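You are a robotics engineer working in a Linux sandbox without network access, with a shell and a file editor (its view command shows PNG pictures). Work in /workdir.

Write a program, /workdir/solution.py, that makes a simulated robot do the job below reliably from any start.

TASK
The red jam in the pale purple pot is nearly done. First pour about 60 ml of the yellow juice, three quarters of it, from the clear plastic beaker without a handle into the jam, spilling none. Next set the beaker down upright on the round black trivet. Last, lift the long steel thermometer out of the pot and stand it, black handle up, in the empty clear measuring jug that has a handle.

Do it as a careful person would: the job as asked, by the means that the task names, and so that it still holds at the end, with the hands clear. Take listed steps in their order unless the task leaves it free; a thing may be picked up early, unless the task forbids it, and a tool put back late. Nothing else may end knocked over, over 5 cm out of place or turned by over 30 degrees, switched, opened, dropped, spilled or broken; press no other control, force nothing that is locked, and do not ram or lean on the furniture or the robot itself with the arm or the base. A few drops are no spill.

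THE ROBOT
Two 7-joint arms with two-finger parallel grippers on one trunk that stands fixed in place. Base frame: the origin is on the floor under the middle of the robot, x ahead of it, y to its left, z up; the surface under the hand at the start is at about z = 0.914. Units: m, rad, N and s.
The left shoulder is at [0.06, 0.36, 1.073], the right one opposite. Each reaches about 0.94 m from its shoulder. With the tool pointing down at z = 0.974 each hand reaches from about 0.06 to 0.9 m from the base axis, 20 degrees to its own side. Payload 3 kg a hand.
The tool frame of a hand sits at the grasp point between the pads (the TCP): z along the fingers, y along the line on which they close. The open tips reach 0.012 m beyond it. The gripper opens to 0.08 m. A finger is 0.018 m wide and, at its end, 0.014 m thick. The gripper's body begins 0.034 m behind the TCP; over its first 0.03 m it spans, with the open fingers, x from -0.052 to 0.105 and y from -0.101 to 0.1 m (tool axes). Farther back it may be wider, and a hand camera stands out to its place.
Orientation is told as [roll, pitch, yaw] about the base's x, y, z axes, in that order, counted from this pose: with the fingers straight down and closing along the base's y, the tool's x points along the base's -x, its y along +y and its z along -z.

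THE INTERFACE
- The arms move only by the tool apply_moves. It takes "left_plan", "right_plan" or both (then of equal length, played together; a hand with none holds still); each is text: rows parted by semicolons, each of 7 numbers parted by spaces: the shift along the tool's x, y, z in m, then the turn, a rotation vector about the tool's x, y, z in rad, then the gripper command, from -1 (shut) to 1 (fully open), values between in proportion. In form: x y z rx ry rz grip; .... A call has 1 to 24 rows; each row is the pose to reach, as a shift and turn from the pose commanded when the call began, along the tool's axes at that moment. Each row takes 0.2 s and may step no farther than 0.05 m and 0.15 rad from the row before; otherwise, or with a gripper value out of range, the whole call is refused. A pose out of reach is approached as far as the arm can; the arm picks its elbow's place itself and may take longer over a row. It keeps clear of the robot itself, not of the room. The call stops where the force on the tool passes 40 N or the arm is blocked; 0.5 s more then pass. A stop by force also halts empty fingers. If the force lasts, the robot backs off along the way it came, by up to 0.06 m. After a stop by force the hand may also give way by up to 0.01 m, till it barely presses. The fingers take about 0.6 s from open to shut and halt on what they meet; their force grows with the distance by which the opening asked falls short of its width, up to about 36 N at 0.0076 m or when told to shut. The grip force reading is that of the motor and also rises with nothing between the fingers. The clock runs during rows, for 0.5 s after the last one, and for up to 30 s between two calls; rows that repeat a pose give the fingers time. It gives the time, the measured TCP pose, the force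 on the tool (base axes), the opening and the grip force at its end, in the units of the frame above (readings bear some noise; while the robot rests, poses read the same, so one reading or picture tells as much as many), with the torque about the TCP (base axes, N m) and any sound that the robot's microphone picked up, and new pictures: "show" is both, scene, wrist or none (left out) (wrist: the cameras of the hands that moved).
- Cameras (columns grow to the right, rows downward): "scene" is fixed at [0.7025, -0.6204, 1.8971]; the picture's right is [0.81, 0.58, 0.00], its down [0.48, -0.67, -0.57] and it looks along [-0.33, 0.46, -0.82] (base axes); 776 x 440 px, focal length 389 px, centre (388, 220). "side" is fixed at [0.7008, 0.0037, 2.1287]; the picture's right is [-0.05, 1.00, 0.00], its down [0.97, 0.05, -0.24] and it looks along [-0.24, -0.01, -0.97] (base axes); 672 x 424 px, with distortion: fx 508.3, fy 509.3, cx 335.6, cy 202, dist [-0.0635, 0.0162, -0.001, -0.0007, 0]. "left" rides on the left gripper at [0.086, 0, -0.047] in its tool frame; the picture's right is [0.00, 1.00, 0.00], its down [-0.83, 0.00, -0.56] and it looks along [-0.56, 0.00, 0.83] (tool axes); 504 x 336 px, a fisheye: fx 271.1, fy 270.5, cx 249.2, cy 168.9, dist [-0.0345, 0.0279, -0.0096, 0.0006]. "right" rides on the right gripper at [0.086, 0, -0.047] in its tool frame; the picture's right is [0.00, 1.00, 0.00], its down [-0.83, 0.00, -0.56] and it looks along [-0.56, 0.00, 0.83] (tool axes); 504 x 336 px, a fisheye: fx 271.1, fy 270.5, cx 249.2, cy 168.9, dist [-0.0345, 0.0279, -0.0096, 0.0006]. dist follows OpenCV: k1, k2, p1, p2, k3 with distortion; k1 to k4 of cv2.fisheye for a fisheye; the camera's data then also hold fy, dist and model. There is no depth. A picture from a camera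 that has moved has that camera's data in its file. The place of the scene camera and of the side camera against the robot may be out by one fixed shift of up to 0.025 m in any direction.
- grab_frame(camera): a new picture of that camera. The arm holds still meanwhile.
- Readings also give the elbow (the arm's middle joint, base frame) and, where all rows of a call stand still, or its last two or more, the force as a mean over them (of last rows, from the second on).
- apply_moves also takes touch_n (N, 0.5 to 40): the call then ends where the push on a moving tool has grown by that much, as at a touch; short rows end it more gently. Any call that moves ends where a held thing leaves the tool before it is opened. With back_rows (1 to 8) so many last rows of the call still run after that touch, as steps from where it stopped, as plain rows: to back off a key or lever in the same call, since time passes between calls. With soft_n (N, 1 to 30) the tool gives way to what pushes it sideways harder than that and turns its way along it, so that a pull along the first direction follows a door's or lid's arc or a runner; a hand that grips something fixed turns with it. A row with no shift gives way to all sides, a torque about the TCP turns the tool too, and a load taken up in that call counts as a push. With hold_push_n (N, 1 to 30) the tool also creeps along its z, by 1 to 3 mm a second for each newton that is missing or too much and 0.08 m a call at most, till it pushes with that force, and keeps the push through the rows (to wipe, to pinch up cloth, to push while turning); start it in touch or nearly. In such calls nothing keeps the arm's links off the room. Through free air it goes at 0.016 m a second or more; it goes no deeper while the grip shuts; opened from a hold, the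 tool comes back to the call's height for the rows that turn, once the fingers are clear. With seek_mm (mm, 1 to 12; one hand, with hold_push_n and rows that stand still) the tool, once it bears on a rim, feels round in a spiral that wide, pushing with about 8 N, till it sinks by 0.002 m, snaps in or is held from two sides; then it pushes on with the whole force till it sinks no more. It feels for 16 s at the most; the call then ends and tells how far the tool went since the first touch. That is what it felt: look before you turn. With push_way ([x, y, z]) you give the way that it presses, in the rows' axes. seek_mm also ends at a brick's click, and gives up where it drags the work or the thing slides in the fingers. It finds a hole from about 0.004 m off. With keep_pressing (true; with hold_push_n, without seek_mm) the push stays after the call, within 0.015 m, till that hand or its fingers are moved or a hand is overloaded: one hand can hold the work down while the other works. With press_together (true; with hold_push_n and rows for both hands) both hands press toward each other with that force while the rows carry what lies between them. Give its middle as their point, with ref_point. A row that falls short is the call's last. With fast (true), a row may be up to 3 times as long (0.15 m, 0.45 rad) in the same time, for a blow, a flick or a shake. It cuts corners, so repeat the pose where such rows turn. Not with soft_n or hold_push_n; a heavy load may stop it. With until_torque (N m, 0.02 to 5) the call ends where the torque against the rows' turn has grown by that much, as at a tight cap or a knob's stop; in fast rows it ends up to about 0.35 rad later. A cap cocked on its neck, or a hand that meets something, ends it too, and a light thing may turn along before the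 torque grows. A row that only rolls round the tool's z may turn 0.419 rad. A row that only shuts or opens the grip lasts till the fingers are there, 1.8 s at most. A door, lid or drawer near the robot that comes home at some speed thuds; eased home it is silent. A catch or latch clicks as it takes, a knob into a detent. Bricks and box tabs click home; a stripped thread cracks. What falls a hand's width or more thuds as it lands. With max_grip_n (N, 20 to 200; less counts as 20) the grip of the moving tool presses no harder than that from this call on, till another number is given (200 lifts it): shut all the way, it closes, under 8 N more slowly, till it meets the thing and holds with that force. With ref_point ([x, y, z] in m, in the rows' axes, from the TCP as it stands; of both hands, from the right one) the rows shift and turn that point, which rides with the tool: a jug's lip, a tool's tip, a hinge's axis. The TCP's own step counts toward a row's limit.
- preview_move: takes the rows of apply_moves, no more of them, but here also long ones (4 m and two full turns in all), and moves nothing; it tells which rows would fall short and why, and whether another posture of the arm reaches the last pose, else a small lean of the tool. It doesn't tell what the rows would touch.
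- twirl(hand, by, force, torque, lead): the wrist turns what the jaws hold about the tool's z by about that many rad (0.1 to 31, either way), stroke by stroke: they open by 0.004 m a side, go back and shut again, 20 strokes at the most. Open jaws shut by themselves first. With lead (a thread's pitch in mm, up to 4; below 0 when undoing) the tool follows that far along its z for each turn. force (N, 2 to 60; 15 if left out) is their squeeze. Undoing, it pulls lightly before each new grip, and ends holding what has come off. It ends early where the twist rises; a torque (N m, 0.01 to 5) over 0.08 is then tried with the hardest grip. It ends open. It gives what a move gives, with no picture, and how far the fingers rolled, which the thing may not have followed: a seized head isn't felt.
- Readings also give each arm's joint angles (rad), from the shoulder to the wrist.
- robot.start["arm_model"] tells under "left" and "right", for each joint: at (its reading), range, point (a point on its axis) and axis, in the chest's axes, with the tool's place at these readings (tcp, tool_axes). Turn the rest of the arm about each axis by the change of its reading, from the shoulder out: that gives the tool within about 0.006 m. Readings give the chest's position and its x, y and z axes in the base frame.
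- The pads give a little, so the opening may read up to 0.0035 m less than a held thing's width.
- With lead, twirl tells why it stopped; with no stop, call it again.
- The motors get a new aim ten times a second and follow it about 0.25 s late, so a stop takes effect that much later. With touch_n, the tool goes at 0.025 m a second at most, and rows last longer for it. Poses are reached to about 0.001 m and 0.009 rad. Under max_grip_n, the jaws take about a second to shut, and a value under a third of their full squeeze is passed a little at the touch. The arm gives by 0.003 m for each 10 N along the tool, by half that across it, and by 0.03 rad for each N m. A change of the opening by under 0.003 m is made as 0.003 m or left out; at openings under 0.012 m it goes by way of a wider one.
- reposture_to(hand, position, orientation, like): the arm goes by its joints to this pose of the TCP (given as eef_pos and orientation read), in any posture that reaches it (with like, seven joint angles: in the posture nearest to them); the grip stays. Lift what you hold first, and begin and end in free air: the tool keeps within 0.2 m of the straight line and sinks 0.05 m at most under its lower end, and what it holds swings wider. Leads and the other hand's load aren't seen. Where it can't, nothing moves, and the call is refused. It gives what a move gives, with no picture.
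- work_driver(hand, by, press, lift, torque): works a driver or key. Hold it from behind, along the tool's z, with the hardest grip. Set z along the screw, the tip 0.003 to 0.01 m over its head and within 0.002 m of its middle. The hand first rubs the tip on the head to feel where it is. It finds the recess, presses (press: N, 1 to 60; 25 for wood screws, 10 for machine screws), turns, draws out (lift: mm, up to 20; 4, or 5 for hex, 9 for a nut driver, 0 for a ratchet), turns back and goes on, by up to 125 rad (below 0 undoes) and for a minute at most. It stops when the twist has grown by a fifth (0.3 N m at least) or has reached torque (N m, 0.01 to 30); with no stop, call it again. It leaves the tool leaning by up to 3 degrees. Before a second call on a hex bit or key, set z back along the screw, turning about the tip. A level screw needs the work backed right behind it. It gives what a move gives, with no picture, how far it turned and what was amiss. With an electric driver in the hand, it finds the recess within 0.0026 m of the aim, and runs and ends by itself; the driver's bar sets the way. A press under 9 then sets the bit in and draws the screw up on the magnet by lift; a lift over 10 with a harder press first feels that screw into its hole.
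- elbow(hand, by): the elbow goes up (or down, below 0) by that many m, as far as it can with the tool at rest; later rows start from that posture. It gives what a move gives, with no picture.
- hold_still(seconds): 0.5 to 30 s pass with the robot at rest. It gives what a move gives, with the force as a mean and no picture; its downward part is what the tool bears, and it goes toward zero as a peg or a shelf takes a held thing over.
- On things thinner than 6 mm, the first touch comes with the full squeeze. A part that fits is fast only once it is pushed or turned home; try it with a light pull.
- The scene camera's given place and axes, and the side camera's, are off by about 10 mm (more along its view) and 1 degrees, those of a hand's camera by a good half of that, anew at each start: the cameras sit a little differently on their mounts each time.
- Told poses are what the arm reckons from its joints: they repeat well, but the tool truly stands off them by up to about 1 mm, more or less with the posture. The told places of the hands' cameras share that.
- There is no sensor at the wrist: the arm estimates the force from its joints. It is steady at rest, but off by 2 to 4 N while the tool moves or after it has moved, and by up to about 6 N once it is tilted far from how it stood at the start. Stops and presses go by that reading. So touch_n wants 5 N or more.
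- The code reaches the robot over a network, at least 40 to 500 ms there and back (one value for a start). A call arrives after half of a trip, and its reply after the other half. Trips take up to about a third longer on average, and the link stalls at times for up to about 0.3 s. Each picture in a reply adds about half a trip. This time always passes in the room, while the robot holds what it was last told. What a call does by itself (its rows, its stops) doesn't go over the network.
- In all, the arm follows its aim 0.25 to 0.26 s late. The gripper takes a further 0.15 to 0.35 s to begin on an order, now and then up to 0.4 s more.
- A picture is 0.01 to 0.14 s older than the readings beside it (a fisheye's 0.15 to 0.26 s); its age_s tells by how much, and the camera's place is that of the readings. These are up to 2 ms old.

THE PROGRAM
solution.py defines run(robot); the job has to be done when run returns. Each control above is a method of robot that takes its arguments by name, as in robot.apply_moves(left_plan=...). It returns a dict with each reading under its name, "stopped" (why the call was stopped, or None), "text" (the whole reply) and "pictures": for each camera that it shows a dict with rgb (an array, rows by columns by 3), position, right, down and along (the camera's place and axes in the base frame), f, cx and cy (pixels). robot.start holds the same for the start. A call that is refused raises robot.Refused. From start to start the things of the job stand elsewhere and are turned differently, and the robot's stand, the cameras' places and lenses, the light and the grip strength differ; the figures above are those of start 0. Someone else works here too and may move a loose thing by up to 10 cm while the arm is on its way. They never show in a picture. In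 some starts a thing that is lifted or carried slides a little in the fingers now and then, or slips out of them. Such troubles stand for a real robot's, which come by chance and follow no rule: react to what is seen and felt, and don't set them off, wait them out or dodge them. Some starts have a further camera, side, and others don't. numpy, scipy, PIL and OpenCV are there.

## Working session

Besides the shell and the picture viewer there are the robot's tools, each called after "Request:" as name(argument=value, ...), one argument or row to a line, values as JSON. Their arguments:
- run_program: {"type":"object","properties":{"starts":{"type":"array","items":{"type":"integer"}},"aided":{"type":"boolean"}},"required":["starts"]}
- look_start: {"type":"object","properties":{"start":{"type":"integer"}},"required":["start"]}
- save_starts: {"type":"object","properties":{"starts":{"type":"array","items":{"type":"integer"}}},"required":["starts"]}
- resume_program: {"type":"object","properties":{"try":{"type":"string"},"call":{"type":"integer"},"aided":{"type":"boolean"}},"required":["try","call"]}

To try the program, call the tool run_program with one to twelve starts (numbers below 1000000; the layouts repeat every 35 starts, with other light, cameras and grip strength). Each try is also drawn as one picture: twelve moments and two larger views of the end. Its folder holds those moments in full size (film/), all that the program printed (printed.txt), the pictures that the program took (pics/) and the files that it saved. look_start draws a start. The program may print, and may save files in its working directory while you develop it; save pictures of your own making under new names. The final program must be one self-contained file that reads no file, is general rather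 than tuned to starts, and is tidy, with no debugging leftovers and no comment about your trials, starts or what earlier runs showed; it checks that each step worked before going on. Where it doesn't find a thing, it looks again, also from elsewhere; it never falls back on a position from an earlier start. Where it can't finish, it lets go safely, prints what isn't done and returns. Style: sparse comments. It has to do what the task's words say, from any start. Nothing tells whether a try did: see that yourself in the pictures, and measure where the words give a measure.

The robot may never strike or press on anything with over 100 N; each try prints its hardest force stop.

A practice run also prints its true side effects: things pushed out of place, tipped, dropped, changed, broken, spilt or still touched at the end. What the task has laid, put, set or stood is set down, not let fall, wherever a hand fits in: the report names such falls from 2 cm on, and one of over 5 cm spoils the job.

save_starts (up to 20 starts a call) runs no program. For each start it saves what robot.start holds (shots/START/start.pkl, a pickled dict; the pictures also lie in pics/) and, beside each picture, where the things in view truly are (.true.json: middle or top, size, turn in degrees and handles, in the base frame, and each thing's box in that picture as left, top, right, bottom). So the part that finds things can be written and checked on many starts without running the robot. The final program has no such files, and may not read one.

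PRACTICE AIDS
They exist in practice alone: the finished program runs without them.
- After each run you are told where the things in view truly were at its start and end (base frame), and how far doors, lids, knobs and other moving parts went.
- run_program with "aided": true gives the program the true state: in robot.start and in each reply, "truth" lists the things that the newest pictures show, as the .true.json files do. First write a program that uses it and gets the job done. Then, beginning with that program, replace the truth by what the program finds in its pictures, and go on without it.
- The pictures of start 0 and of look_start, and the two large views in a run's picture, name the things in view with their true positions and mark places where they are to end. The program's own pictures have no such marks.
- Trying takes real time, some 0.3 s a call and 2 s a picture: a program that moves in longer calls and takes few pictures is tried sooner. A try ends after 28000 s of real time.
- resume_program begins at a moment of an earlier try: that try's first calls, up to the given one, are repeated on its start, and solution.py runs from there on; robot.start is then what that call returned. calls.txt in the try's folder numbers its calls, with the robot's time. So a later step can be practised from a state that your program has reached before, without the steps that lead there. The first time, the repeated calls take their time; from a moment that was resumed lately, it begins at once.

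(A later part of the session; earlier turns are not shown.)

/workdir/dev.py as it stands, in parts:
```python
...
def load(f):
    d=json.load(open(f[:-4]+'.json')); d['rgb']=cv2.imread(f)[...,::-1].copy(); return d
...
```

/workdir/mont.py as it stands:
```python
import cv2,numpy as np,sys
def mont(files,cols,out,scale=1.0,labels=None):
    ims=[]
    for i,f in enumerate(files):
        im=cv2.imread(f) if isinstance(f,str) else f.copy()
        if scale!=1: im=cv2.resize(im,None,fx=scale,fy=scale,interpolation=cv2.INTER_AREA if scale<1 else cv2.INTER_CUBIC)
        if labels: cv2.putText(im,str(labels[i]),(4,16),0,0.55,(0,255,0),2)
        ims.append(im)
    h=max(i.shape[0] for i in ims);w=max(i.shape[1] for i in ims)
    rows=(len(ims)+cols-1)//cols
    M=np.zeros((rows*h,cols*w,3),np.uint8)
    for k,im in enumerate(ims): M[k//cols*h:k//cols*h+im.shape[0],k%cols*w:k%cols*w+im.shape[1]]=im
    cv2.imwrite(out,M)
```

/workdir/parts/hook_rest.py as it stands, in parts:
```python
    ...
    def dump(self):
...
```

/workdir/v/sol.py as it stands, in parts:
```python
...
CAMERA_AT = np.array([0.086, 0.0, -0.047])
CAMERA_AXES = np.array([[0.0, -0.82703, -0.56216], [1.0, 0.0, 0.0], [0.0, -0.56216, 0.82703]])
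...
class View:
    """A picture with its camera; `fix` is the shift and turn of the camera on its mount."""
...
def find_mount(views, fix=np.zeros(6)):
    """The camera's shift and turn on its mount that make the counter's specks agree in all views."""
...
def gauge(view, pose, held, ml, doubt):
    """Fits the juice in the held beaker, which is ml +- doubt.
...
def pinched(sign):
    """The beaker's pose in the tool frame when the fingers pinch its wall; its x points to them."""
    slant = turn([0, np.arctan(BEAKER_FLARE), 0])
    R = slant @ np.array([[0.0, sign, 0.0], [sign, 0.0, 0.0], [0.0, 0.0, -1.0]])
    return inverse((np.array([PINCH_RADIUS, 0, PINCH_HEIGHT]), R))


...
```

Request:
run_program(
  starts=[0,174,2015,2005,2064,2068,2067,149,120,140],
  aided=true,
)

```text
start 0: the program ran to its end; ended at 570 s after 436 calls; force stops 0; side effects: spilled 21 ml or g; spilled 21 ml, and the words allow no drop; something was spilt; picture: runs/049_start0/film.png
truly, at the start (base frame, m): measuring beaker middle [0.409, 0.172, 0.965], turned -84.0 degrees; jam pot middle [0.549, -0.129, 0.975], turned 3.0 degrees; trivet top [0.448, 0.469, 0.932], turned -57.0 degrees; jam thermometer middle [0.586, 0.004, 1.08], turned -16.0 degrees; measuring jug top [0.501, -0.487, 0.918], turned -166.0 degrees; dotted spatula middle [0.448, -0.166, 1.015], turned 111.0 degrees; thermometer clip middle [0.59, 0.004, 1.024], turned to -7.7 degrees (shut -19.0, open 25.0)
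truly, at the end (base frame, m): measuring beaker middle [0.399, 0.125, 0.965], turned -86.0 degrees; jam pot middle [0.549, -0.129, 0.975], turned 3.0 degrees; trivet top [0.448, 0.469, 0.932], turned -57.0 degrees; jam thermometer middle [0.587, 0.004, 1.081], turned -17.0 degrees; measuring jug top [0.501, -0.487, 0.918], turned -166.0 degrees; trivet middle [0.448, 0.469, 0.923], turned -57.0 degrees; dotted spatula middle [0.448, -0.166, 1.015], turned 111.0 degrees; measuring jug middle [0.487, -0.491, 0.986], turned -166.0 degrees; drawer cabinet top drawer middle [0.564, 0.416, 0.766], slid to 0.0 (shut 0.0, open 0.4); jar lid middle [0.795, 0.18, 0.994], turned -80.0 degrees; capped canning jar middle [0.795, 0.18, 0.956], turned -80.0 degrees; open canning jar middle [0.795, 0.28, 0.956], turned -60.0 degrees; dial middle [0.805, 0.065, 0.962], turned to 0.0 degrees (shut 0.0, open 355.0); spoon rest middle [0.725, 0.4, 0.928], turned -6.0 degrees; kitchen timer middle [0.805, 0.065, 0.931], turned -100.0 degrees; strawberry middle [0.65, -0.415, 0.929], turned 111.0 degrees
truly, parts that move: thermometer clip turns from -19 (shut) to 25 (open) degrees: -7.7 at the start, -7.9 to -7.7 on the way, -7.9 at the end; dial turns from 0 (shut) to 355 (open) degrees: 0 at the start, 0 to 0 on the way, 0 at the end; drawer cabinet top drawer slides from 0 (shut) to 400 (open) mm: 0 at the start, 0 to 0 on the way, 0 at the end

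start 174: the program ran to its end; ended at 666 s after 451 calls; force stops 0; side effects: spilled 10 ml or g; spilled 10 ml, and the words allow no drop; something was spilt; picture: runs/049_start174/film.png
truly, at the start (base frame, m): measuring beaker middle [0.609, 0.239, 0.965], turned -91.0 degrees; jam pot middle [0.426, -0.052, 0.975], turned 81.0 degrees; trivet top [0.377, 0.398, 0.932], turned 108.0 degrees; jam thermometer middle [0.304, 0.013, 1.08], turned 61.0 degrees; measuring jug top [0.368, -0.369, 0.918], turned -66.0 degrees; dotted spatula middle [0.44, -0.158, 1.015], turned -172.0 degrees; jar lid middle [0.745, 0.18, 0.994], turned -80.0 degrees; open canning jar middle [0.745, 0.28, 0.956], turned -60.0 degrees; capped canning jar middle [0.745, 0.18, 0.956], turned -80.0 degrees; spoon rest middle [0.675, 0.4, 0.928], turned -6.0 degrees; ladle middle [0.845, 0.34, 0.958], turned -87.0 degrees; dial middle [0.755, 0.065, 0.962], turned to 0.0 degrees (shut 0.0, open 355.0); trivet middle [0.377, 0.398, 0.923], turned 108.0 degrees; measuring jug middle [0.374, -0.382, 0.986], turned -66.0 degrees
truly, at the end (base frame, m): measuring beaker middle [0.619, 0.267, 0.965], turned -78.0 degrees; jam pot middle [0.426, -0.052, 0.975], turned 81.0 degrees; trivet top [0.377, 0.398, 0.932], turned 108.0 degrees; jam thermometer middle [0.304, 0.013, 1.08], turned 61.0 degrees; measuring jug top [0.368, -0.369, 0.918], turned -66.0 degrees; spoon rest middle [0.675, 0.4, 0.928], turned -6.0 degrees; open canning jar middle [0.745, 0.28, 0.956], turned -60.0 degrees; jar lid middle [0.745, 0.18, 0.994], turned -80.0 degrees; capped canning jar middle [0.745, 0.18, 0.956], turned -80.0 degrees; trivet middle [0.377, 0.398, 0.923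], turned 108.0 degrees; ladle middle [0.845, 0.34, 0.958], turned -87.0 degrees; drawer cabinet top drawer middle [0.514, 0.416, 0.766], slid to 0.0 (shut 0.0, open 0.4); dial middle [0.755, 0.065, 0.962], turned to 0.0 degrees (shut 0.0, open 355.0); kitchen timer middle [0.755, 0.065, 0.931], turned -100.0 degrees; measuring jug middle [0.374, -0.382, 0.986], turned -66.0 degrees; potato masher middle [0.955, 0.37, 0.944], turned 88.0 degrees
truly, parts that move: dial turns from 0 (shut) to 355 (open) degrees: 0 at the start, 0 to 0 on the way, 0 at the end; thermometer clip turns from -19 (shut) to 25 (open) degrees: -7.7 at the start, -7.7 to -7.7 on the way, -7.7 at the end; drawer cabinet top drawer slides from 0 (shut) to 400 (open) mm: 0 at the start, 0 to 0 on the way, 0 at the end

start 2015: the program ran to its end; ended at 558 s after 430 calls; force stops 0; side effects: spilled 1 ml, and the words allow no drop; picture: runs/049_start2015/film.png
truly, at the start (base frame, m): measuring beaker middle [0.524, 0.187, 0.965], turned 3.0 degrees; jam pot middle [0.475, -0.07, 0.975], turned -91.0 degrees; trivet top [0.377, 0.423, 0.932], turned 166.0 degrees; jam thermometer middle [0.606, -0.116, 1.08], turned -110.0 degrees; measuring jug top [0.438, -0.483, 0.918], turned 163.0 degrees; thermometer clip middle [0.605, -0.12, 1.024], turned to -7.7 degrees (shut -19.0, open 25.0); dotted spatula middle [0.445, 0.033, 1.015], turned 17.0 degrees
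truly, at the end (base frame, m): measuring beaker middle [0.534, 0.182, 0.965], turned 5.0 degrees; jam pot middle [0.475, -0.07, 0.975], turned -91.0 degrees; trivet top [0.377, 0.423, 0.932], turned 166.0 degrees; jam thermometer middle [0.606, -0.116, 1.08], turned -110.0 degrees; measuring jug top [0.438, -0.483, 0.918], turned 163.0 degrees; dotted spatula middle [0.445, 0.033, 1.015], turned 17.0 degrees; jar lid middle [0.745, 0.18, 0.994], turned -80.0 degrees; capped canning jar middle [0.745, 0.18, 0.956], turned -80.0 degrees; open canning jar middle [0.745, 0.28, 0.956], turned -60.0 degrees; trivet middle [0.377, 0.423, 0.923], turned 166.0 degrees; spoon rest middle [0.675, 0.4, 0.928], turned -6.0 degrees; dial middle [0.755, 0.065, 0.962], turned to 0.0 degrees (shut 0.0, open 355.0); kitchen timer middle [0.755, 0.065, 0.931], turned -100.0 degrees; measuring jug middle [0.424, -0.479, 0.986], turned 163.0 degrees; ladle middle [0.845, 0.34, 0.958], turned -87.0 degrees; pot holder middle [0.915, 0.08, 0.92], turned -86.0 degrees
truly, parts that move: thermometer clip turns from -19 (shut) to 25 (open) degrees: -7.7 at the start, -7.7 to -7.7 on the way, -7.7 at the end; dial turns from 0 (shut) to 355 (open) degrees: 0 at the start, 0 to 0 on the way, 0 at the end

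start 2005: the program ran to its end; ended at 626 s after 442 calls; force stops 0; side effects: spilled 12 ml or g; spilled 12 ml, and the words allow no drop; something was spilt; picture: runs/049_start2005/film.png
truly, at the start (base frame, m): measuring beaker middle [0.616, 0.269, 0.965], turned 79.0 degrees; jam pot middle [0.415, 0.011, 0.975], turned -86.0 degrees; trivet top [0.393, 0.563, 0.932], turned 166.0 degrees; jam thermometer middle [0.549, -0.025, 1.08], turned -106.0 degrees; dotted spatula middle [0.377, 0.111, 1.015], turned 21.0 degrees; jar lid middle [0.745, 0.23, 0.994], turned -80.0 degrees; strawberry middle [0.61, -0.27, 0.929], turned -90.0 degrees; measuring jug middle [0.364, -0.351, 0.986], turned 56.0 degrees; open canning jar middle [0.745, 0.33, 0.956], turned -60.0 degrees; capped canning jar middle [0.745, 0.23, 0.956], turned -80.0 degrees; spoon rest middle [0.675, 0.45, 0.928], turned -6.0 degrees; strawberry middle [0.65, -0.32, 0.93], turned -23.0 degrees; strawberry middle [0.69, -0.286, 0.927], turned 46.0 degrees; trivet middle [0.393, 0.563, 0.923], turned 166.0 degrees; strawberry middle [0.6, -0.365, 0.929], turned 111.0 degrees
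truly, at the end (base frame, m): measuring beaker middle [0.642, 0.259, 0.965], turned 90.0 degrees; jam pot middle [0.415, 0.011, 0.975], turned -86.0 degrees; trivet top [0.393, 0.563, 0.932], turned 166.0 degrees; jam thermometer middle [0.549, -0.025, 1.08], turned -106.0 degrees; open canning jar middle [0.745, 0.33, 0.956], turned -60.0 degrees; jar lid middle [0.745, 0.23, 0.994], turned -80.0 degrees; capped canning jar middle [0.745, 0.23, 0.956], turned -80.0 degrees; spoon rest middle [0.675, 0.45, 0.928], turned -6.0 degrees; dial middle [0.755, 0.115, 0.962], turned to 0.0 degrees (shut 0.0, open 355.0); kitchen timer middle [0.755, 0.115, 0.931], turned -100.0 degrees; ladle middle [0.845, 0.39, 0.958], turned -87.0 degrees; dotted spatula middle [0.377, 0.111, 1.015], turned 21.0 degrees; pot holder middle [0.915, 0.13, 0.92], turned -86.0 degrees; measuring jug middle [0.364, -0.351, 0.986], turned 56.0 degrees; trivet middle [0.393, 0.563, 0.923], turned 166.0 degrees; potato masher middle [0.955, 0.42, 0.944], turned 88.0 degrees
truly, parts that move: dial turns from 0 (shut) to 355 (open) degrees: 0 at the start, 0 to 0 on the way, 0 at the end

start 2064: the program ran to its end; ended at 622 s after 442 calls; force stops 0; side effects: spilled 4 ml or g; spilled 4 ml, and the words allow no drop; something was spilt; picture: runs/049_start2064/film.png
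truly, at the start (base frame, m): measuring beaker middle [0.609, 0.239, 0.965], turned -91.0 degrees; jam pot middle [0.426, -0.052, 0.975], turned 81.0 degrees; trivet top [0.377, 0.398, 0.932], turned 108.0 degrees; jam thermometer middle [0.304, 0.013, 1.08], turned 61.0 degrees; measuring jug top [0.368, -0.369, 0.918], turned -66.0 degrees; dotted spatula middle [0.44, -0.158, 1.015], turned -172.0 degrees; jar lid middle [0.745, 0.18, 0.994], turned -80.0 degrees; thermometer clip middle [0.305, 0.017, 1.024], turned to -7.7 degrees (shut -19.0, open 25.0); trivet middle [0.377, 0.398, 0.923], turned 108.0 degrees; open canning jar middle [0.745, 0.28, 0.956], turned -60.0 degrees; capped canning jar middle [0.745, 0.18, 0.956], turned -80.0 degrees; spoon rest middle [0.675, 0.4, 0.928], turned -6.0 degrees; dial middle [0.755, 0.065, 0.962], turned to 0.0 degrees (shut 0.0, open 355.0)
truly, at the end (base frame, m): measuring beaker middle [0.625, 0.232, 0.965], turned -84.0 degrees; jam pot middle [0.426, -0.052, 0.975], turned 81.0 degrees; trivet top [0.377, 0.398, 0.932], turned 108.0 degrees; jam thermometer middle [0.304, 0.013, 1.08], turned 61.0 degrees; measuring jug top [0.368, -0.369, 0.918], turned -66.0 degrees; open canning jar middle [0.745, 0.28, 0.956], turned -60.0 degrees; jar lid middle [0.745, 0.18, 0.994], turned -80.0 degrees; capped canning jar middle [0.745, 0.18, 0.956], turned -80.0 degrees; spoon rest middle [0.675, 0.4, 0.928], turned -6.0 degrees; ladle middle [0.845, 0.34, 0.958], turned -87.0 degrees; dial middle [0.755, 0.065, 0.962], turned to 0.0 degrees (shut 0.0, open 355.0); kitchen timer middle [0.755, 0.065, 0.931], turned -100.0 degrees; trivet middle [0.377, 0.398, 0.923], turned 108.0 degrees; measuring jug middle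 [0.374, -0.382, 0.986], turned -66.0 degrees; pot holder middle [0.915, 0.08, 0.92], turned -86.0 degrees; potato masher middle [0.955, 0.37, 0.944], turned 88.0 degrees
truly, parts that move: thermometer clip turns from -19 (shut) to 25 (open) degrees: -7.7 at the start, -7.7 to -7.7 on the way, -7.7 at the end; dial turns from 0 (shut) to 355 (open) degrees: 0 at the start, 0 to 0 on the way, 0 at the end

start 2068: the program ran to its end; ended at 634 s after 466 calls; force stops 0; side effects: spilled 5 ml or g; spilled 5 ml, and the words allow no drop; something was spilt; picture: runs/049_start2068/film.png
truly, at the start (base frame, m): measuring beaker middle [0.35, 0.24, 0.965], turned -90.0 degrees; jam pot middle [0.385, -0.015, 0.975], turned -87.0 degrees; trivet top [0.384, 0.587, 0.932], turned 93.0 degrees; jam thermometer middle [0.519, -0.051, 1.08], turned -106.0 degrees; measuring jug top [0.421, -0.466, 0.918], turned -170.0 degrees; thermometer clip middle [0.519, -0.056, 1.024], turned to -7.7 degrees (shut -19.0, open 25.0); skimmer middle [0.942, -0.18, 1.257], turned -175.0 degrees; jar lid middle [0.695, 0.23, 0.994], turned -80.0 degrees; slotted spoon middle [0.942, -0.28, 1.267], turned 173.0 degrees; strawberry middle [0.56, -0.27, 0.929], turned -90.0 degrees; strawberry middle [0.6, -0.32, 0.93], turned -23.0 degrees; strawberry middle [0.64, -0.286, 0.927], turned 46.0 degrees; strawberry middle [0.55, -0.365, 0.929], turned 111.0 degrees; strawberry middle [0.65, -0.355, 0.93], turned 178.0 degrees; dotted spatula middle [0.348, 0.085, 1.015], turned 21.0 degrees; turner middle [0.94, -0.38, 1.266], turned 180.0 degrees
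truly, at the end (base frame, m): measuring beaker middle [0.333, 0.238, 0.965], turned -95.0 degrees; jam pot middle [0.385, -0.015, 0.975], turned -87.0 degrees; trivet top [0.384, 0.587, 0.932], turned 93.0 degrees; jam thermometer middle [0.518, -0.052, 1.081], turned -106.0 degrees; measuring jug top [0.421, -0.466, 0.918], turned -170.0 degrees; dotted spatula middle [0.348, 0.085, 1.015], turned 22.0 degrees; drawer cabinet top drawer middle [0.464, 0.466, 0.766], slid to 0.0 (shut 0.0, open 0.4); jar lid middle [0.695, 0.23, 0.994], turned -80.0 degrees; measuring jug middle [0.407, -0.469, 0.986], turned -170.0 degrees; capped canning jar middle [0.695, 0.23, 0.956], turned -80.0 degrees; open canning jar middle [0.695, 0.33, 0.956], turned -60.0 degrees; trivet middle [0.384, 0.587, 0.923], turned 93.0 degrees; spoon rest middle [0.625, 0.45, 0.928], turned -6.0 degrees; dial middle [0.705, 0.115, 0.962], turned to 0.0 degrees (shut 0.0, open 355.0); kitchen timer middle [0.705, 0.115, 0.931], turned -100.0 degrees; strawberry middle [0.55, -0.365, 0.929], turned 111.0 degrees
truly, parts that move: thermometer clip turns from -19 (shut) to 25 (open) degrees: -7.7 at the start, -7.7 to -7.7 on the way, -7.7 at the end; dial turns from 0 (shut) to 355 (open) degrees: 0 at the start, 0 to 0 on the way, 0 at the end; drawer cabinet top drawer slides from 0 (shut) to 400 (open) mm: 0 at the start, 0 to 0 on the way, 0 at the end

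start 2067: the program ran to its end; ended at 596 s after 444 calls; force stops 0; side effects: spilled 10 ml or g; spilled 10 ml, and the words allow no drop; something was spilt; picture: runs/049_start2067/film.png
truly, at the start (base frame, m): measuring beaker middle [0.358, 0.117, 0.965], turned -76.0 degrees; jam pot middle [0.395, -0.162, 0.975], turned 3.0 degrees; trivet top [0.328, 0.316, 0.932], turned -73.0 degrees; jam thermometer middle [0.433, -0.029, 1.08], turned -17.0 degrees; measuring jug top [0.311, -0.604, 0.918], turned -37.0 degrees; thermometer clip middle [0.437, -0.029, 1.024], turned to -7.7 degrees (shut -19.0, open 25.0); jar lid middle [0.695, 0.13, 0.994], turned -80.0 degrees; skimmer middle [0.942, -0.28, 1.257], turned -175.0 degrees; slotted spoon middle [0.942, -0.38, 1.267], turned 173.0 degrees; turner middle [0.94, -0.48, 1.266], turned 180.0 degrees; strawberry middle [0.56, -0.37, 0.929], turned -90.0 degrees; strawberry middle [0.6, -0.42, 0.93], turned -23.0 degrees; strawberry middle [0.64, -0.386, 0.927], turned 46.0 degrees; capped canning jar middle [0.695, 0.13, 0.956], turned -80.0 degrees; open canning jar middle [0.695, 0.23, 0.956], turned -60.0 degrees; strawberry middle [0.65, -0.455, 0.93], turned 178.0 degrees
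truly, at the end (base frame, m): measuring beaker middle [0.359, 0.104, 0.965], turned -74.0 degrees; jam pot middle [0.395, -0.162, 0.975], turned 3.0 degrees; trivet top [0.328, 0.316, 0.932], turned -73.0 degrees; jam thermometer middle [0.434, -0.029, 1.081], turned -17.0 degrees; measuring jug top [0.311, -0.604, 0.918], turned -37.0 degrees; trivet middle [0.328, 0.316, 0.923], turned -73.0 degrees; thermometer clip middle [0.437, -0.029, 1.024], turned to -7.9 degrees (shut -19.0, open 25.0); drawer cabinet top drawer middle [0.464, 0.366, 0.766], slid to 0.0 (shut 0.0, open 0.4); jar lid middle [0.695, 0.13, 0.994], turned -80.0 degrees; capped canning jar middle [0.695, 0.13, 0.956], turned -80.0 degrees; dotted spatula middle [0.294, -0.198, 1.015], turned 111.0 degrees; open canning jar middle [0.695, 0.23, 0.956], turned -60.0 degrees; spoon rest middle [0.625, 0.35, 0.928], turned -6.0 degrees; dial middle [0.705, 0.015, 0.962], turned to 0.0 degrees (shut 0.0, open 355.0); measuring jug middle [0.323, -0.613, 0.986], turned -37.0 degrees; kitchen timer middle [0.705, 0.015, 0.931], turned -100.0 degrees
truly, parts that move: thermometer clip turns from -19 (shut) to 25 (open) degrees: -7.7 at the start, -7.9 to -7.7 on the way, -7.9 at the end; drawer cabinet top drawer slides from 0 (shut) to 400 (open) mm: 0 at the start, 0 to 0 on the way, 0 at the end; dial turns from 0 (shut) to 355 (open) degrees: 0 at the start, 0 to 0 on the way, 0 at the end

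start 149: the program ran to its end; ended at 622 s after 448 calls; force stops 0; side effects: spilled 9 ml or g; spilled 9 ml, and the words allow no drop; something was spilt; picture: runs/049_start149/film.png
truly, at the start (base frame, m): measuring beaker middle [0.333, 0.227, 0.965], turned -11.0 degrees; jam pot middle [0.497, -0.023, 0.975], turned 7.0 degrees; trivet top [0.418, 0.457, 0.932], turned -100.0 degrees; jam thermometer middle [0.525, 0.113, 1.08], turned -13.0 degrees; measuring jug top [0.402, -0.544, 0.918], turned -175.0 degrees; thermometer clip middle [0.529, 0.113, 1.024], turned to -7.7 degrees (shut -19.0, open 25.0); jar lid middle [0.745, 0.23, 0.994], turned -80.0 degrees; capped canning jar middle [0.745, 0.23, 0.956], turned -80.0 degrees; open canning jar middle [0.745, 0.33, 0.956], turned -60.0 degrees; dotted spatula middle [0.399, -0.066, 1.015], turned 114.0 degrees; dial middle [0.755, 0.115, 0.962], turned to 0.0 degrees (shut 0.0, open 355.0); kitchen timer middle [0.755, 0.115, 0.931], turned -100.0 degrees; spoon rest middle [0.675, 0.45, 0.928], turned -6.0 degrees; ladle middle [0.845, 0.39, 0.958], turned -87.0 degrees; trivet middle [0.418, 0.457, 0.923], turned -100.0 degrees
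truly, at the end (base frame, m): measuring beaker middle [0.299, 0.22, 0.965], turned -21.0 degrees; jam pot middle [0.497, -0.023, 0.975], turned 7.0 degrees; trivet top [0.418, 0.457, 0.932], turned -100.0 degrees; jam thermometer middle [0.526, 0.112, 1.081], turned -13.0 degrees; measuring jug top [0.402, -0.544, 0.918], turned -175.0 degrees; thermometer clip middle [0.53, 0.113, 1.024], turned to -7.9 degrees (shut -19.0, open 25.0); trivet middle [0.418, 0.457, 0.923], turned -100.0 degrees; dotted spatula middle [0.399, -0.066, 1.015], turned 115.0 degrees; measuring jug middle [0.387, -0.545, 0.986], turned -175.0 degrees; jar lid middle [0.745, 0.23, 0.994], turned -80.0 degrees; capped canning jar middle [0.745, 0.23, 0.956], turned -80.0 degrees; spoon rest middle [0.675, 0.45, 0.928], turned -6.0 degrees; open canning jar middle [0.745, 0.33, 0.956], turned -60.0 degrees; strawberry middle [0.6, -0.365, 0.929], turned 111.0 degrees; dial middle [0.755, 0.115, 0.962], turned to 0.0 degrees (shut 0.0, open 355.0); kitchen timer middle [0.755, 0.115, 0.931], turned -100.0 degrees
truly, parts that move: thermometer clip turns from -19 (shut) to 25 (open) degrees: -7.7 at the start, -7.9 to -7.7 on the way, -7.9 at the end; dial turns from 0 (shut) to 355 (open) degrees: 0 at the start, 0 to 0 on the way, 0 at the end

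start 120: the program ran to its end; ended at 541 s after 393 calls; force stops 0; side effects: beaker tipped; spilled 77 ml or g; spilled 77 ml, and the words allow no drop; beaker was dropped, not set down; something was spilt; picture: runs/049_start120/film.png
truly, at the start (base frame, m): measuring beaker middle [0.355, 0.175, 0.965], turned -42.0 degrees; jam pot middle [0.488, -0.066, 0.975], turned 4.0 degrees; trivet top [0.38, 0.398, 0.932], turned -111.0 degrees; jam thermometer middle [0.524, 0.068, 1.08], turned -16.0 degrees; measuring jug top [0.385, -0.601, 0.918], turned -18.0 degrees; thermometer clip middle [0.528, 0.068, 1.024], turned to -7.7 degrees (shut -19.0, open 25.0); dotted spatula middle [0.388, -0.104, 1.015], turned 111.0 degrees; strawberry middle [0.61, -0.32, 0.929], turned -90.0 degrees; jar lid middle [0.745, 0.18, 0.994], turned -80.0 degrees; strawberry middle [0.65, -0.37, 0.93], turned -23.0 degrees; strawberry middle [0.6, -0.415, 0.929], turned 111.0 degrees
truly, at the end (base frame, m): measuring beaker middle [0.524, 0.101, 0.953], turned 108.0 degrees; jam pot middle [0.488, -0.066, 0.975], turned 4.0 degrees; trivet top [0.38, 0.398, 0.932], turned -111.0 degrees; jam thermometer middle [0.524, 0.068, 1.081], turned -16.0 degrees; measuring jug top [0.385, -0.601, 0.918], turned -18.0 degrees; trivet middle [0.38, 0.398, 0.923], turned -111.0 degrees; dotted spatula middle [0.388, -0.104, 1.015], turned 112.0 degrees; measuring jug middle [0.399, -0.606, 0.986], turned -18.0 degrees; jar lid middle [0.745, 0.18, 0.994], turned -80.0 degrees; capped canning jar middle [0.745, 0.18, 0.956], turned -80.0 degrees; open canning jar middle [0.745, 0.28, 0.956], turned -60.0 degrees; drawer cabinet top drawer middle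 [0.514, 0.416, 0.766], slid to 0.0 (shut 0.0, open 0.4); spoon rest middle [0.675, 0.4, 0.928], turned -6.0 degrees; dial middle [0.755, 0.065, 0.962], turned to 0.0 degrees (shut 0.0, open 355.0); kitchen timer middle [0.755, 0.065, 0.931], turned -100.0 degrees; strawberry middle [0.6, -0.415, 0.929], turned 111.0 degrees
truly, parts that move: thermometer clip turns from -19 (shut) to 25 (open) degrees: -7.7 at the start, -7.9 to -7.7 on the way, -7.9 at the end; drawer cabinet top drawer slides from 0 (shut) to 400 (open) mm: 0 at the start, 0 to 0 on the way, 0 at the end; dial turns from 0 (shut) to 355 (open) degrees: 0 at the start, 0 to 0 on the way, 0 at the end
slipped out

start 140: the program ran to its end; ended at 597 s after 430 calls; force stops 0; side effects: spilled 8 ml or g; spilled 8 ml, and the words allow no drop; something was spilt; picture: runs/049_start140/film.png
truly, at the start (base frame, m): measuring beaker middle [0.409, 0.172, 0.965], turned -84.0 degrees; jam pot middle [0.549, -0.129, 0.975], turned 3.0 degrees; trivet top [0.448, 0.469, 0.932], turned -57.0 degrees; jam thermometer middle [0.586, 0.004, 1.08], turned -16.0 degrees; measuring jug top [0.501, -0.487, 0.918], turned -166.0 degrees; dotted spatula middle [0.448, -0.166, 1.015], turned 111.0 degrees; thermometer clip middle [0.59, 0.004, 1.024], turned to -7.7 degrees (shut -19.0, open 25.0); jar lid middle [0.795, 0.18, 0.994], turned -80.0 degrees; capped canning jar middle [0.795, 0.18, 0.956], turned -80.0 degrees; open canning jar middle [0.795, 0.28, 0.956], turned -60.0 degrees; trivet middle [0.448, 0.469, 0.923], turned -57.0 degrees
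truly, at the end (base frame, m): measuring beaker middle [0.42, 0.16, 0.965], turned -83.0 degrees; jam pot middle [0.549, -0.129, 0.975], turned 3.0 degrees; trivet top [0.448, 0.469, 0.932], turned -57.0 degrees; jam thermometer middle [0.587, 0.004, 1.081], turned -17.0 degrees; measuring jug top [0.501, -0.487, 0.918], turned -166.0 degrees; trivet middle [0.448, 0.469, 0.923], turned -57.0 degrees; measuring jug middle [0.487, -0.491, 0.986], turned -166.0 degrees; drawer cabinet top drawer middle [0.564, 0.416, 0.766], slid to 0.0 (shut 0.0, open 0.4); dotted spatula middle [0.448, -0.166, 1.015], turned 111.0 degrees; jar lid middle [0.795, 0.18, 0.994], turned -80.0 degrees; capped canning jar middle [0.795, 0.18, 0.956], turned -80.0 degrees; spoon rest middle [0.725, 0.4, 0.928], turned -6.0 degrees; open canning jar middle [0.795, 0.28, 0.956], turned -60.0 degrees; dial middle [0.805, 0.065, 0.962], turned to 0.0 degrees (shut 0.0, open 355.0); kitchen timer middle [0.805, 0.065, 0.931], turned -100.0 degrees; strawberry middle [0.65, -0.415, 0.929], turned 111.0 degrees
truly, parts that move: thermometer clip turns from -19 (shut) to 25 (open) degrees: -7.7 at the start, -7.8 to -7.7 on the way, -7.8 at the end; dial turns from 0 (shut) to 355 (open) degrees: 0 at the start, 0 to 0 on the way, 0 at the end; drawer cabinet top drawer slides from 0 (shut) to 400 (open) mm: 0 at the start, 0 to 0 on the way, 0 at the end
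```

```bash
cd /workdir && cp v/final_3.py solution.py; cat > t44.py <<'E'
import json,glob,sys,cv2,numpy as np
def blobs(f):
    im=cv2.imread(f).astype(np.float32)
    y=np.minimum(im[...,2],im[...,1])-im[...,0]
    y=cv2.GaussianBlur(y,(0,0),0.9)-cv2.GaussianBlur(y,(0,0),3.5)
    return y
def events(pat):
    out=[]
    for d in sorted(glob.glob(pat)):
        for l in open(d+'/cyc.jsonl'):
            e=json.loads(l); e['d']=d; out.append(e)
    return out
if __name__=='__main__':
    E=events(sys.argv[1])
    last=None
    for e in E:
        if e['d']!=last: print(); print(e['d'][-9:],end=': '); last=e['d']
        if abs(e['carry'][2])>1.5 or max(e['real'][:3])>25:
            print('%d g%d l%d h%d w%.1f z%.0f/%.0f t%d r%s |'%(e['k'],e['f0'],e['lean'],1000*e['height'],1000*e['w0'],e['lift'][2],e['carry'][2],e['carry'][3],','.join('%d'%x for x in e['real'][:3])),end=' ')
E
python3 t44.py 'runs/049_*'; ls runs/049_start0 | head -50 | tr '\n' ' '
```

```text
49_start0: 10 g35 l20 h73 w2.7 z4/4 t0 r12,12,6 | 11 g36 l4 h83 w3.0 z4/4 t1 r16,20,10 | 15 g21 l4 h83 w3.0 z7/7 t1 r16,16,8 | 18 g21 l4 h83 w2.7 z0/6 t0 r9,28,17 | 20 g36 l4 h73 w2.7 z4/3 t0 r17,20,9 | 24 g35 l20 h83 w3.0 z-1/5 t0 r11,28,18 | 
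_start120: 0 g21 l4 h83 w2.9 z6/7 t0 r12,11,8 | 4 g21 l20 h83 w2.9 z16/16 t1 r16,8,7 | 5 g21 l4 h73 w3.1 z5/6 t0 r16,18,9 | 6 g22 l20 h83 w2.9 z17/18 t1 r13,8,10 | 8 g21 l4 h73 w3.1 z4/4 t0 r9,8,9 | 15 g22 l4 h83 w3.3 z12/11 t1 r14,6,7 | 16 g22 l20 h73 w2.9 z10/10 t2 r14,8,8 | 23 g21 l20 h83 w2.9 z-0/70 t86 r9,65,10 | 
_start140: 8 g16 l4 h83 w2.9 z6/7 t0 r20,16,9 | 12 g16 l20 h73 w2.9 z-0/3 t0 r8,9,9 | 23 g26 l20 h83 w3.0 z-0/9 t0 r8,23,24 | 24 g16 l20 h83 w3.0 z-0/4 t0 r9,13,8 | 
_start149: 2 g16 l20 h73 w3.0 z5/6 t0 r17,11,8 | 3 g15 l20 h73 w3.0 z5/5 t0 r21,20,9 | 5 g27 l20 h73 w3.0 z4/3 t0 r13,9,12 | 6 g27 l20 h83 w2.7 z6/11 t1 r24,53,13 | 8 g26 l4 h73 w3.0 z-0/4 t0 r8,7,7 | 10 g16 l4 h73 w3.0 z0/3 t0 r6,7,7 | 16 g16 l20 h83 w3.0 z-0/8 t1 r13,20,14 | 17 g26 l20 h73 w3.0 z-1/3 t0 r9,9,8 | 27 g16 l4 h73 w3.0 z-0/6 t0 r8,14,9 | 
_start174: 4 g21 l20 h73 w2.9 z4/4 t1 r17,14,9 | 16 g35 l4 h83 w2.8 z11/12 t1 r12,10,8 | 18 g36 l4 h83 w2.8 z9/8 t0 r9,8,8 | 21 g22 l20 h73 w2.9 z12/23 t0 r8,20,22 | 25 g36 l4 h83 w2.8 z0/4 t0 r7,25,21 | 
start2005: 5 g20 l4 h73 w3.1 z-0/5 t0 r6,7,7 | 11 g20 l20 h73 w3.1 z14/12 t1 r16,26,9 | 15 g20 l20 h73 w2.9 z10/21 t1 r12,44,9 | 22 g21 l4 h73 w3.1 z12/12 t2 r18,13,11 | 28 g20 l20 h83 w2.9 z17/17 t0 r12,19,6 | 
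start2015: 0 g20 l20 h73 w2.8 z7/7 t0 r14,12,8 | 21 g33 l20 h83 w2.8 z-1/10 t0 r6,20,9 | 22 g20 l4 h73 w2.8 z-0/9 t0 r7,18,17 | 29 g34 l20 h83 w2.8 z6/6 t0 r17,20,6 | 
start2064: 3 g44 l4 h73 w3.1 z2/2 t1 r12,14,7 | 11 g44 l20 h73 w2.8 z2/2 t1 r14,21,7 | 29 g43 l4 h73 w2.8 z2/2 t1 r13,16,8 | 
start2067: 2 g15 l4 h73 w3.0 z1/5 t0 r7,15,16 | 8 g15 l4 h83 w3.0 z13/13 t1 r24,12,9 | 9 g26 l20 h83 w3.0 z-0/11 t1 r7,27,12 | 18 g27 l20 h83 w3.0 z-1/7 t1 r8,20,13 | 19 g16 l4 h73 w3.0 z8/9 t1 r32,8,9 | 23 g16 l20 h73 w3.0 z5/5 t0 r8,9,10 | 25 g27 l20 h83 w3.0 z-1/12 t1 r9,18,18 | 27 g16 l20 h73 w3.0 z-0/6 t1 r9,17,9 | 28 g26 l4 h83 w3.0 z0/4 t1 r9,14,19 | 
start2068: 6 g17 l20 h83 w2.9 z-1/18 t0 r7,21,17 | 12 g17 l20 h73 w2.9 z12/21 t1 r26,59,13 | 13 g29 l4 h73 w2.9 z4/4 t0 r14,22,10 | 19 g17 l4 h73 w2.9 z7/7 t0 r23,23,10 | calls.txt cyc.jsonl film film.png pics printed.txt s00.png s01.png s02.png s03.png s04.png s05.png s06.png s07.png s08.png s09.png s10.png s11.png s12.png s13.png s14.png s15.png s16.png s17.png s18.png s19.png s20.png s21.png s22.png s23.png s24.png s25.png s26.png s27.png s28.png s29.png s30.png solution.py 
```

```bash
cd /workdir && cat > t45.py <<'E'
import sys,cv2,numpy as np
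from t44 import events
from mont import mont
ims=[];lab=[]
for pat in sys.argv[1:]:
    first=True
    for e in events(pat):
        if abs(e['carry'][2])>1.5 and abs(e['carry'][2])<40:
            for k,l in ([(e['k'],e['d'][-4:]+' before')] if first else [])+[(e['k']+1,'%d g%d l%d h%d z%.0f/%.0f'%(e['k'],e['f0'],e['lean'],1000*e['height'],e['lift'][2],e['carry'][2]))]:
                ims.append(cv2.imread(e['d']+'/s%02d.png'%k)[30:336,0:330]);lab.append(l)
            first=False
mont(ims,5,'v/m.png',1.0,lab)
E
python3 t45.py runs/049_start0 runs/049_start174 runs/049_start2005
```

```text
(no output)
```

View /workdir/v/m.png

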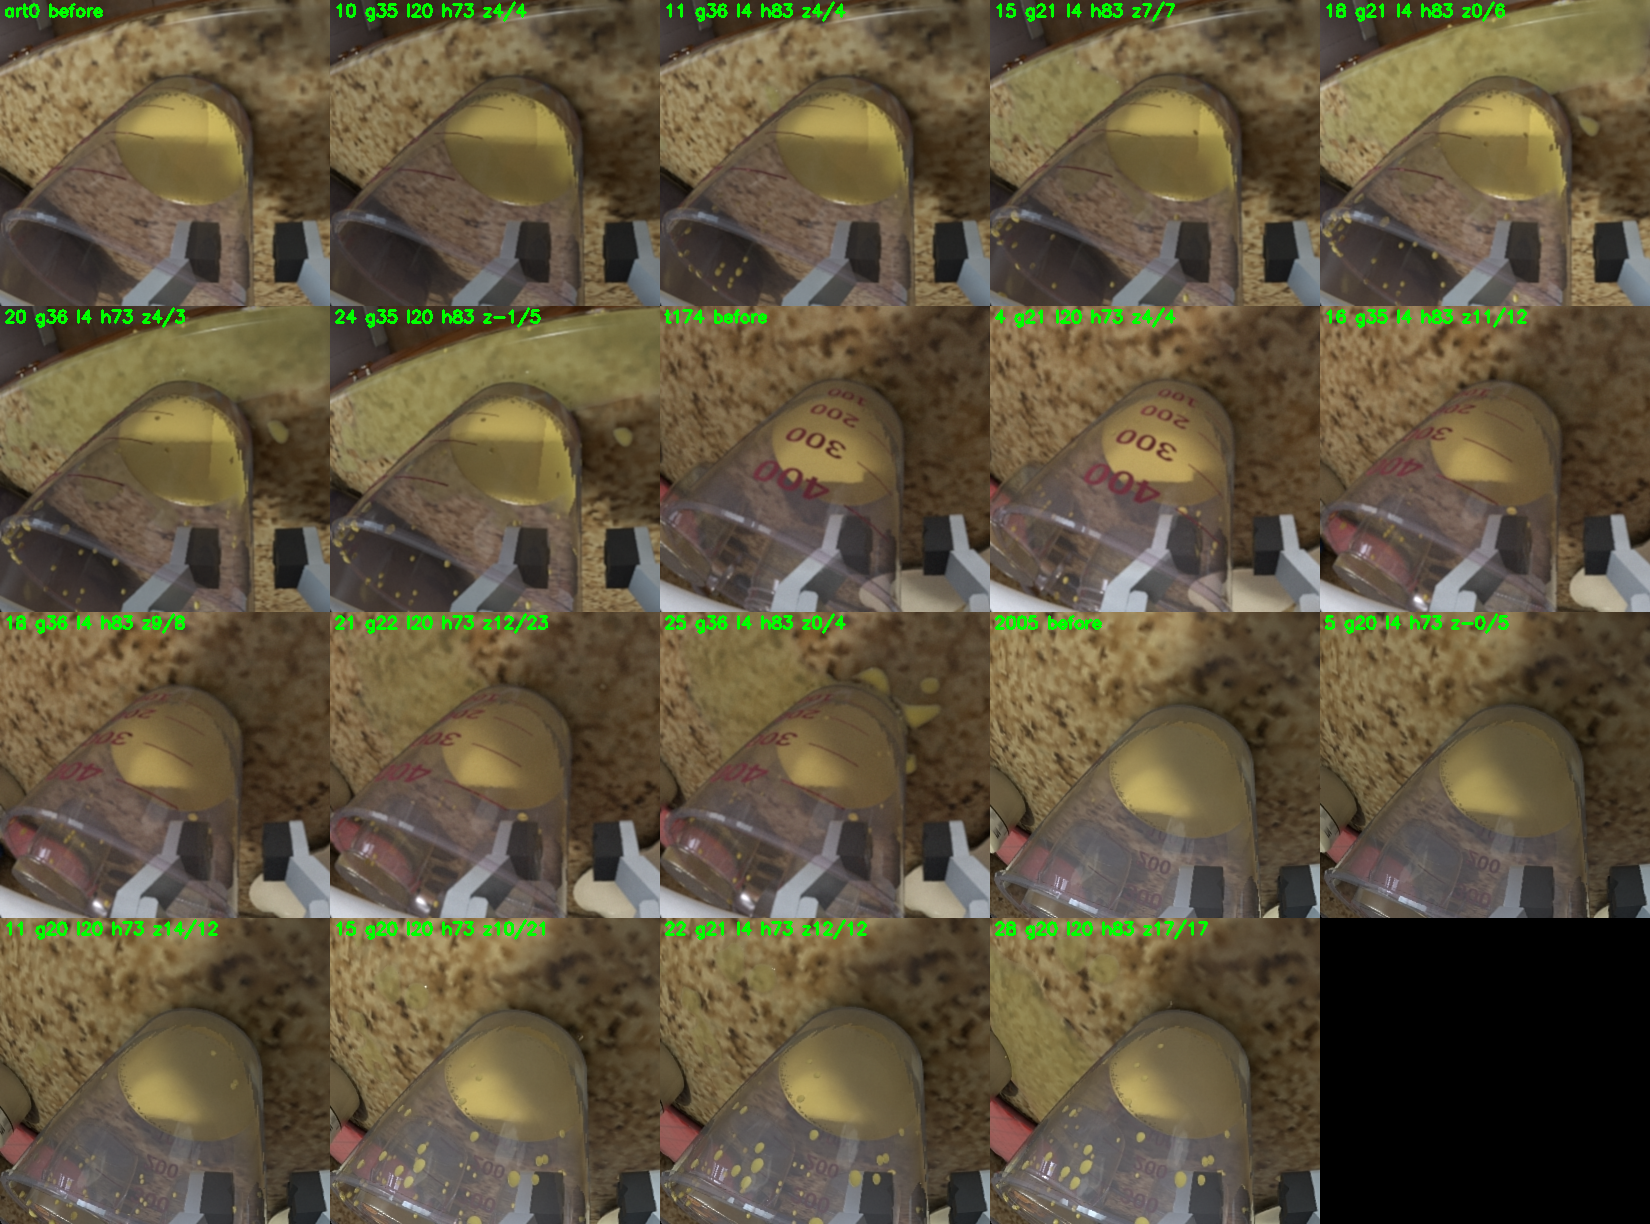

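```bash
cd /workdir && grep -n "^def gauge" -A48 v/sol.py | cut -c1-170; cat > t46.py <<'E'
import sys,glob,json,pickle
sys.path.insert(0,'v')
from sol import *
from dev import load
from multiprocessing import Pool
def toolpose(pic):
    A=Rotation.from_matrix(np.stack([pic['right'],pic['down'],pic['along']],1)).as_matrix()
    R=A@CAMERA_AXES.T
    return np.array(pic['position'])-R@CAMERA_AT,R
def one(r):
    fs=sorted(glob.glob(r+'/pics/*_left.png'),key=lambda x:int(x.split('/')[-1].split('_')[0]))[1:]
    fix=find_mount([View(load(f)) for f in fs[:4]])
    out=[];ml=80
    for f in fs[4::3]:
        p=load(f)
        m,held,share=gauge(View(p,fix),toolpose(p),pinched(1),ml,5)
        out.append(round(float(m),1))
        if share>.4: ml=m
    json.dump(out,open(r+'/ml.json','w'))
    return r,out
if __name__=='__main__':
    with Pool(2) as P:
        for r,out in P.imap(one,sorted(glob.glob(sys.argv[1]))): print(r[-4:],*out,flush=True)
E
time OMP_NUM_THREADS=1 python3 t46.py 'runs/049_*'
```

```text
378:def gauge(view, pose, held, ml, doubt):
379-    """Fits the juice in the held beaker, which is ml +- doubt.
380-    Gives the ml, the beaker's pose in the tool frame and how well they fit."""
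381-    # Closing the image fills in the figures printed on the wall.
382-    image = cv2.morphologyEx(yellowness(view), cv2.MORPH_CLOSE, cv2.getStructuringElement(cv2.MORPH_ELLIPSE, (13, 13)))
383-
384-    def shifted(x):
385-        return chained((x[:3], turn(x[3:6])), held)
386-
387-    def outline(v, x):
388-        foot, axes = chained(pose, shifted(x))
389-        return shore(v, foot, axes[:, 2], ml + x[6])
390-
391-    starts = [np.array([0, 0, z, 0, swing, 0, more]) for z in np.arange(-0.003, 0.025, 0.003)
392-              for swing in np.arange(-0.3, 0.31, 0.05) for more in np.linspace(-doubt, doubt, 2 * int(doubt / 4) + 1)]
393-    starts.sort(key=lambda x: 4 * abs(x[2]) + 0.3 * abs(x[4]) - edge_strength(view, image, *outline(view, x), 0.12))
394-    spread = [0.0012, 0.0008, 0.008, 0.01, 0.08, 0.015, 2 * doubt]
395-    x, share = max((fit_edges([(view, image, outline)], spread, (5, 3, 2), 0.05, x) for x in starts[:4]),
396-                   key=lambda fit: fit[1][0] - 0.01 * np.sum((fit[0] / spread) ** 2))
397-    return ml + x[6], shifted(x), share[0]
398-
399-
400-def find_edge(views):
401-    """How far ahead the counter begins: there the bright yellowish stone sets in."""
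402-    grid = level_grid((0.32, 0), (0.17, 0.7), 0.005, TOP)
403-    rise = np.zeros(len(grid) - 4)
404-    for v in views:
405-        colour, ok = v.sample(log_colour(v, 1.5), grid)
406-        stone = 2 * colour[..., 1] - colour[..., 2]
407-        rise += (np.clip(stone[4:] - stone[:-4], -0.4, 0.4) * (ok[4:] & ok[:-4])).sum(1)
408-    return grid[2 + np.convolve(rise, np.ones(3), "same").argmax(), 0, 0]
409-
410-
411-def circle_votes(view, image, grid, radius, faint, lowest):
412-    """For each middle on a level grid: how much of the circle round it is an edge where the image falls outward."""
413-    step = grid[1, 0, 0] - grid[0, 0, 0]
414-    value, ok = view.sample(image, grid)
415-    slope = np.nan_to_num(np.gradient(cv2.GaussianBlur(value, (3, 3), 0.7)))
416-    weight = (ok & (view.project(grid)[..., 1] < lowest)) / np.sqrt(slope[0] ** 2 + slope[1] ** 2 + faint ** 2)
417-    n = int(radius / step) + 3
418-    out = np.mgrid[-n:n + 1, -n:n + 1] * step
419-    r = np.hypot(*out) + 1e-9
420-    band = np.exp(-0.5 * ((r - radius) / (0.6 * step)) ** 2)
421-    votes = -sum(cv2.filter2D(s * weight, -1, o / r * band / band.sum(), borderType=cv2.BORDER_CONSTANT)
422-                 for s, o in zip(slope, out))
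423-    return votes - np.maximum(cv2.GaussianBlur(votes, (0, 0), 0.02 / step), 0)
424-
425-
426-def find_round(views, circles, middle, half, lowest):
art0 78.8 79.2 78.9 79.1 79.0 79.6 79.7 80.0 80.2 80.0 79.4 79.4 79.0 79.1 79.0 79.0 78.3 77.4 76.0 74.4 72.0 73.2 71.5 71.9 71.4 69.6 69.6 67.6 65.7 65.6 65.7
t120 79.4 78.4 77.8 77.2 77.2 77.8 77.0 77.3 77.1 76.6 76.0 75.7 75.5 75.5 76.1 76.3 76.9 77.1 77.2 77.9 77.7 78.5 78.4 78.7
t140 79.9 79.4 79.5 78.9 78.7 79.2 78.8 79.0 79.0 78.0 78.5 78.2 78.1 78.3 77.6 77.5 77.0 76.8 76.4 75.3 75.1 75.0 75.9 76.3 74.0 73.3 71.4 71.1 69.6 68.5 67.4
t149 79.5 80.5 80.6 81.9 81.5 79.9 79.1 79.8 79.0 77.5 76.6 75.4 75.0 73.6 72.3 73.1 72.7 73.0 72.3 71.6 71.6 71.5 72.0 71.7 71.9 73.2 74.1 75.8 76.1 76.0 76.3
t174 80.7 80.7 80.5 81.5 81.1 81.8 81.7 82.0 82.4 81.6 82.2 81.8 82.6 82.9 83.6 83.8 84.4 83.6 82.8 83.1 83.8 83.8 83.7 83.4 83.2 83.1 81.4 81.7 83.0 82.1 83.1
2005 80.6 80.8 80.8 80.8 80.9 80.9 81.1 81.3 81.1 81.2 81.2 81.6 81.8 81.3 81.1 81.6 82.8 82.8 82.4 82.3 82.0 82.1 81.7 81.7 81.4 81.0 80.8 80.3 80.5 79.8 78.0
2015 80.7 80.2 80.5 80.3 80.3 80.6 80.9 80.9 80.8 80.9 81.2 80.9 80.8 79.9 79.9 80.2 80.4 80.5 80.2 80.0 80.4 81.2 81.2 81.5 81.7 81.5 81.8 81.4 81.4 81.1 81.2
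2064 80.8 80.8 80.6 81.7 80.3 79.7 79.1 79.1 79.4 79.5 79.1 79.0 79.5 79.0 79.0 80.0 79.5 79.3 78.8 77.3 80.0 79.0 78.3 79.2 79.7 79.9 80.0 79.6 79.0 80.7 79.7
2067 80.1 80.6 80.8 80.7 81.9 81.9 82.1 82.5 83.0 82.3 82.1 81.4 80.8 80.7 80.4 80.9 80.6 80.1 80.2 81.2 80.6 80.0 79.7 79.5 79.5 79.1 77.8 76.9 75.7 75.0 75.0
2068 78.7 77.5 76.9 75.8 75.4 74.9 74.9 73.8 73.6 73.6 74.1 73.9 73.2 74.4 74.4 73.9 72.8 72.4 73.2 73.2 73.1 72.5 72.7 72.4 73.0 72.3 72.9 72.8 74.3 74.8 74.7
real	1m27.801s
user	2m46.511s
sys	0m1.368s
```

```bash
cd /workdir && python3 t45.py runs/049_start140 runs/049_start149 runs/049_start2068 && cp v/m.png v/m1.png && python3 t45.py runs/049_start2067 runs/049_start2064 runs/049_start2015 && cp v/m.png v/m2.png
```

```text
(no output)
```

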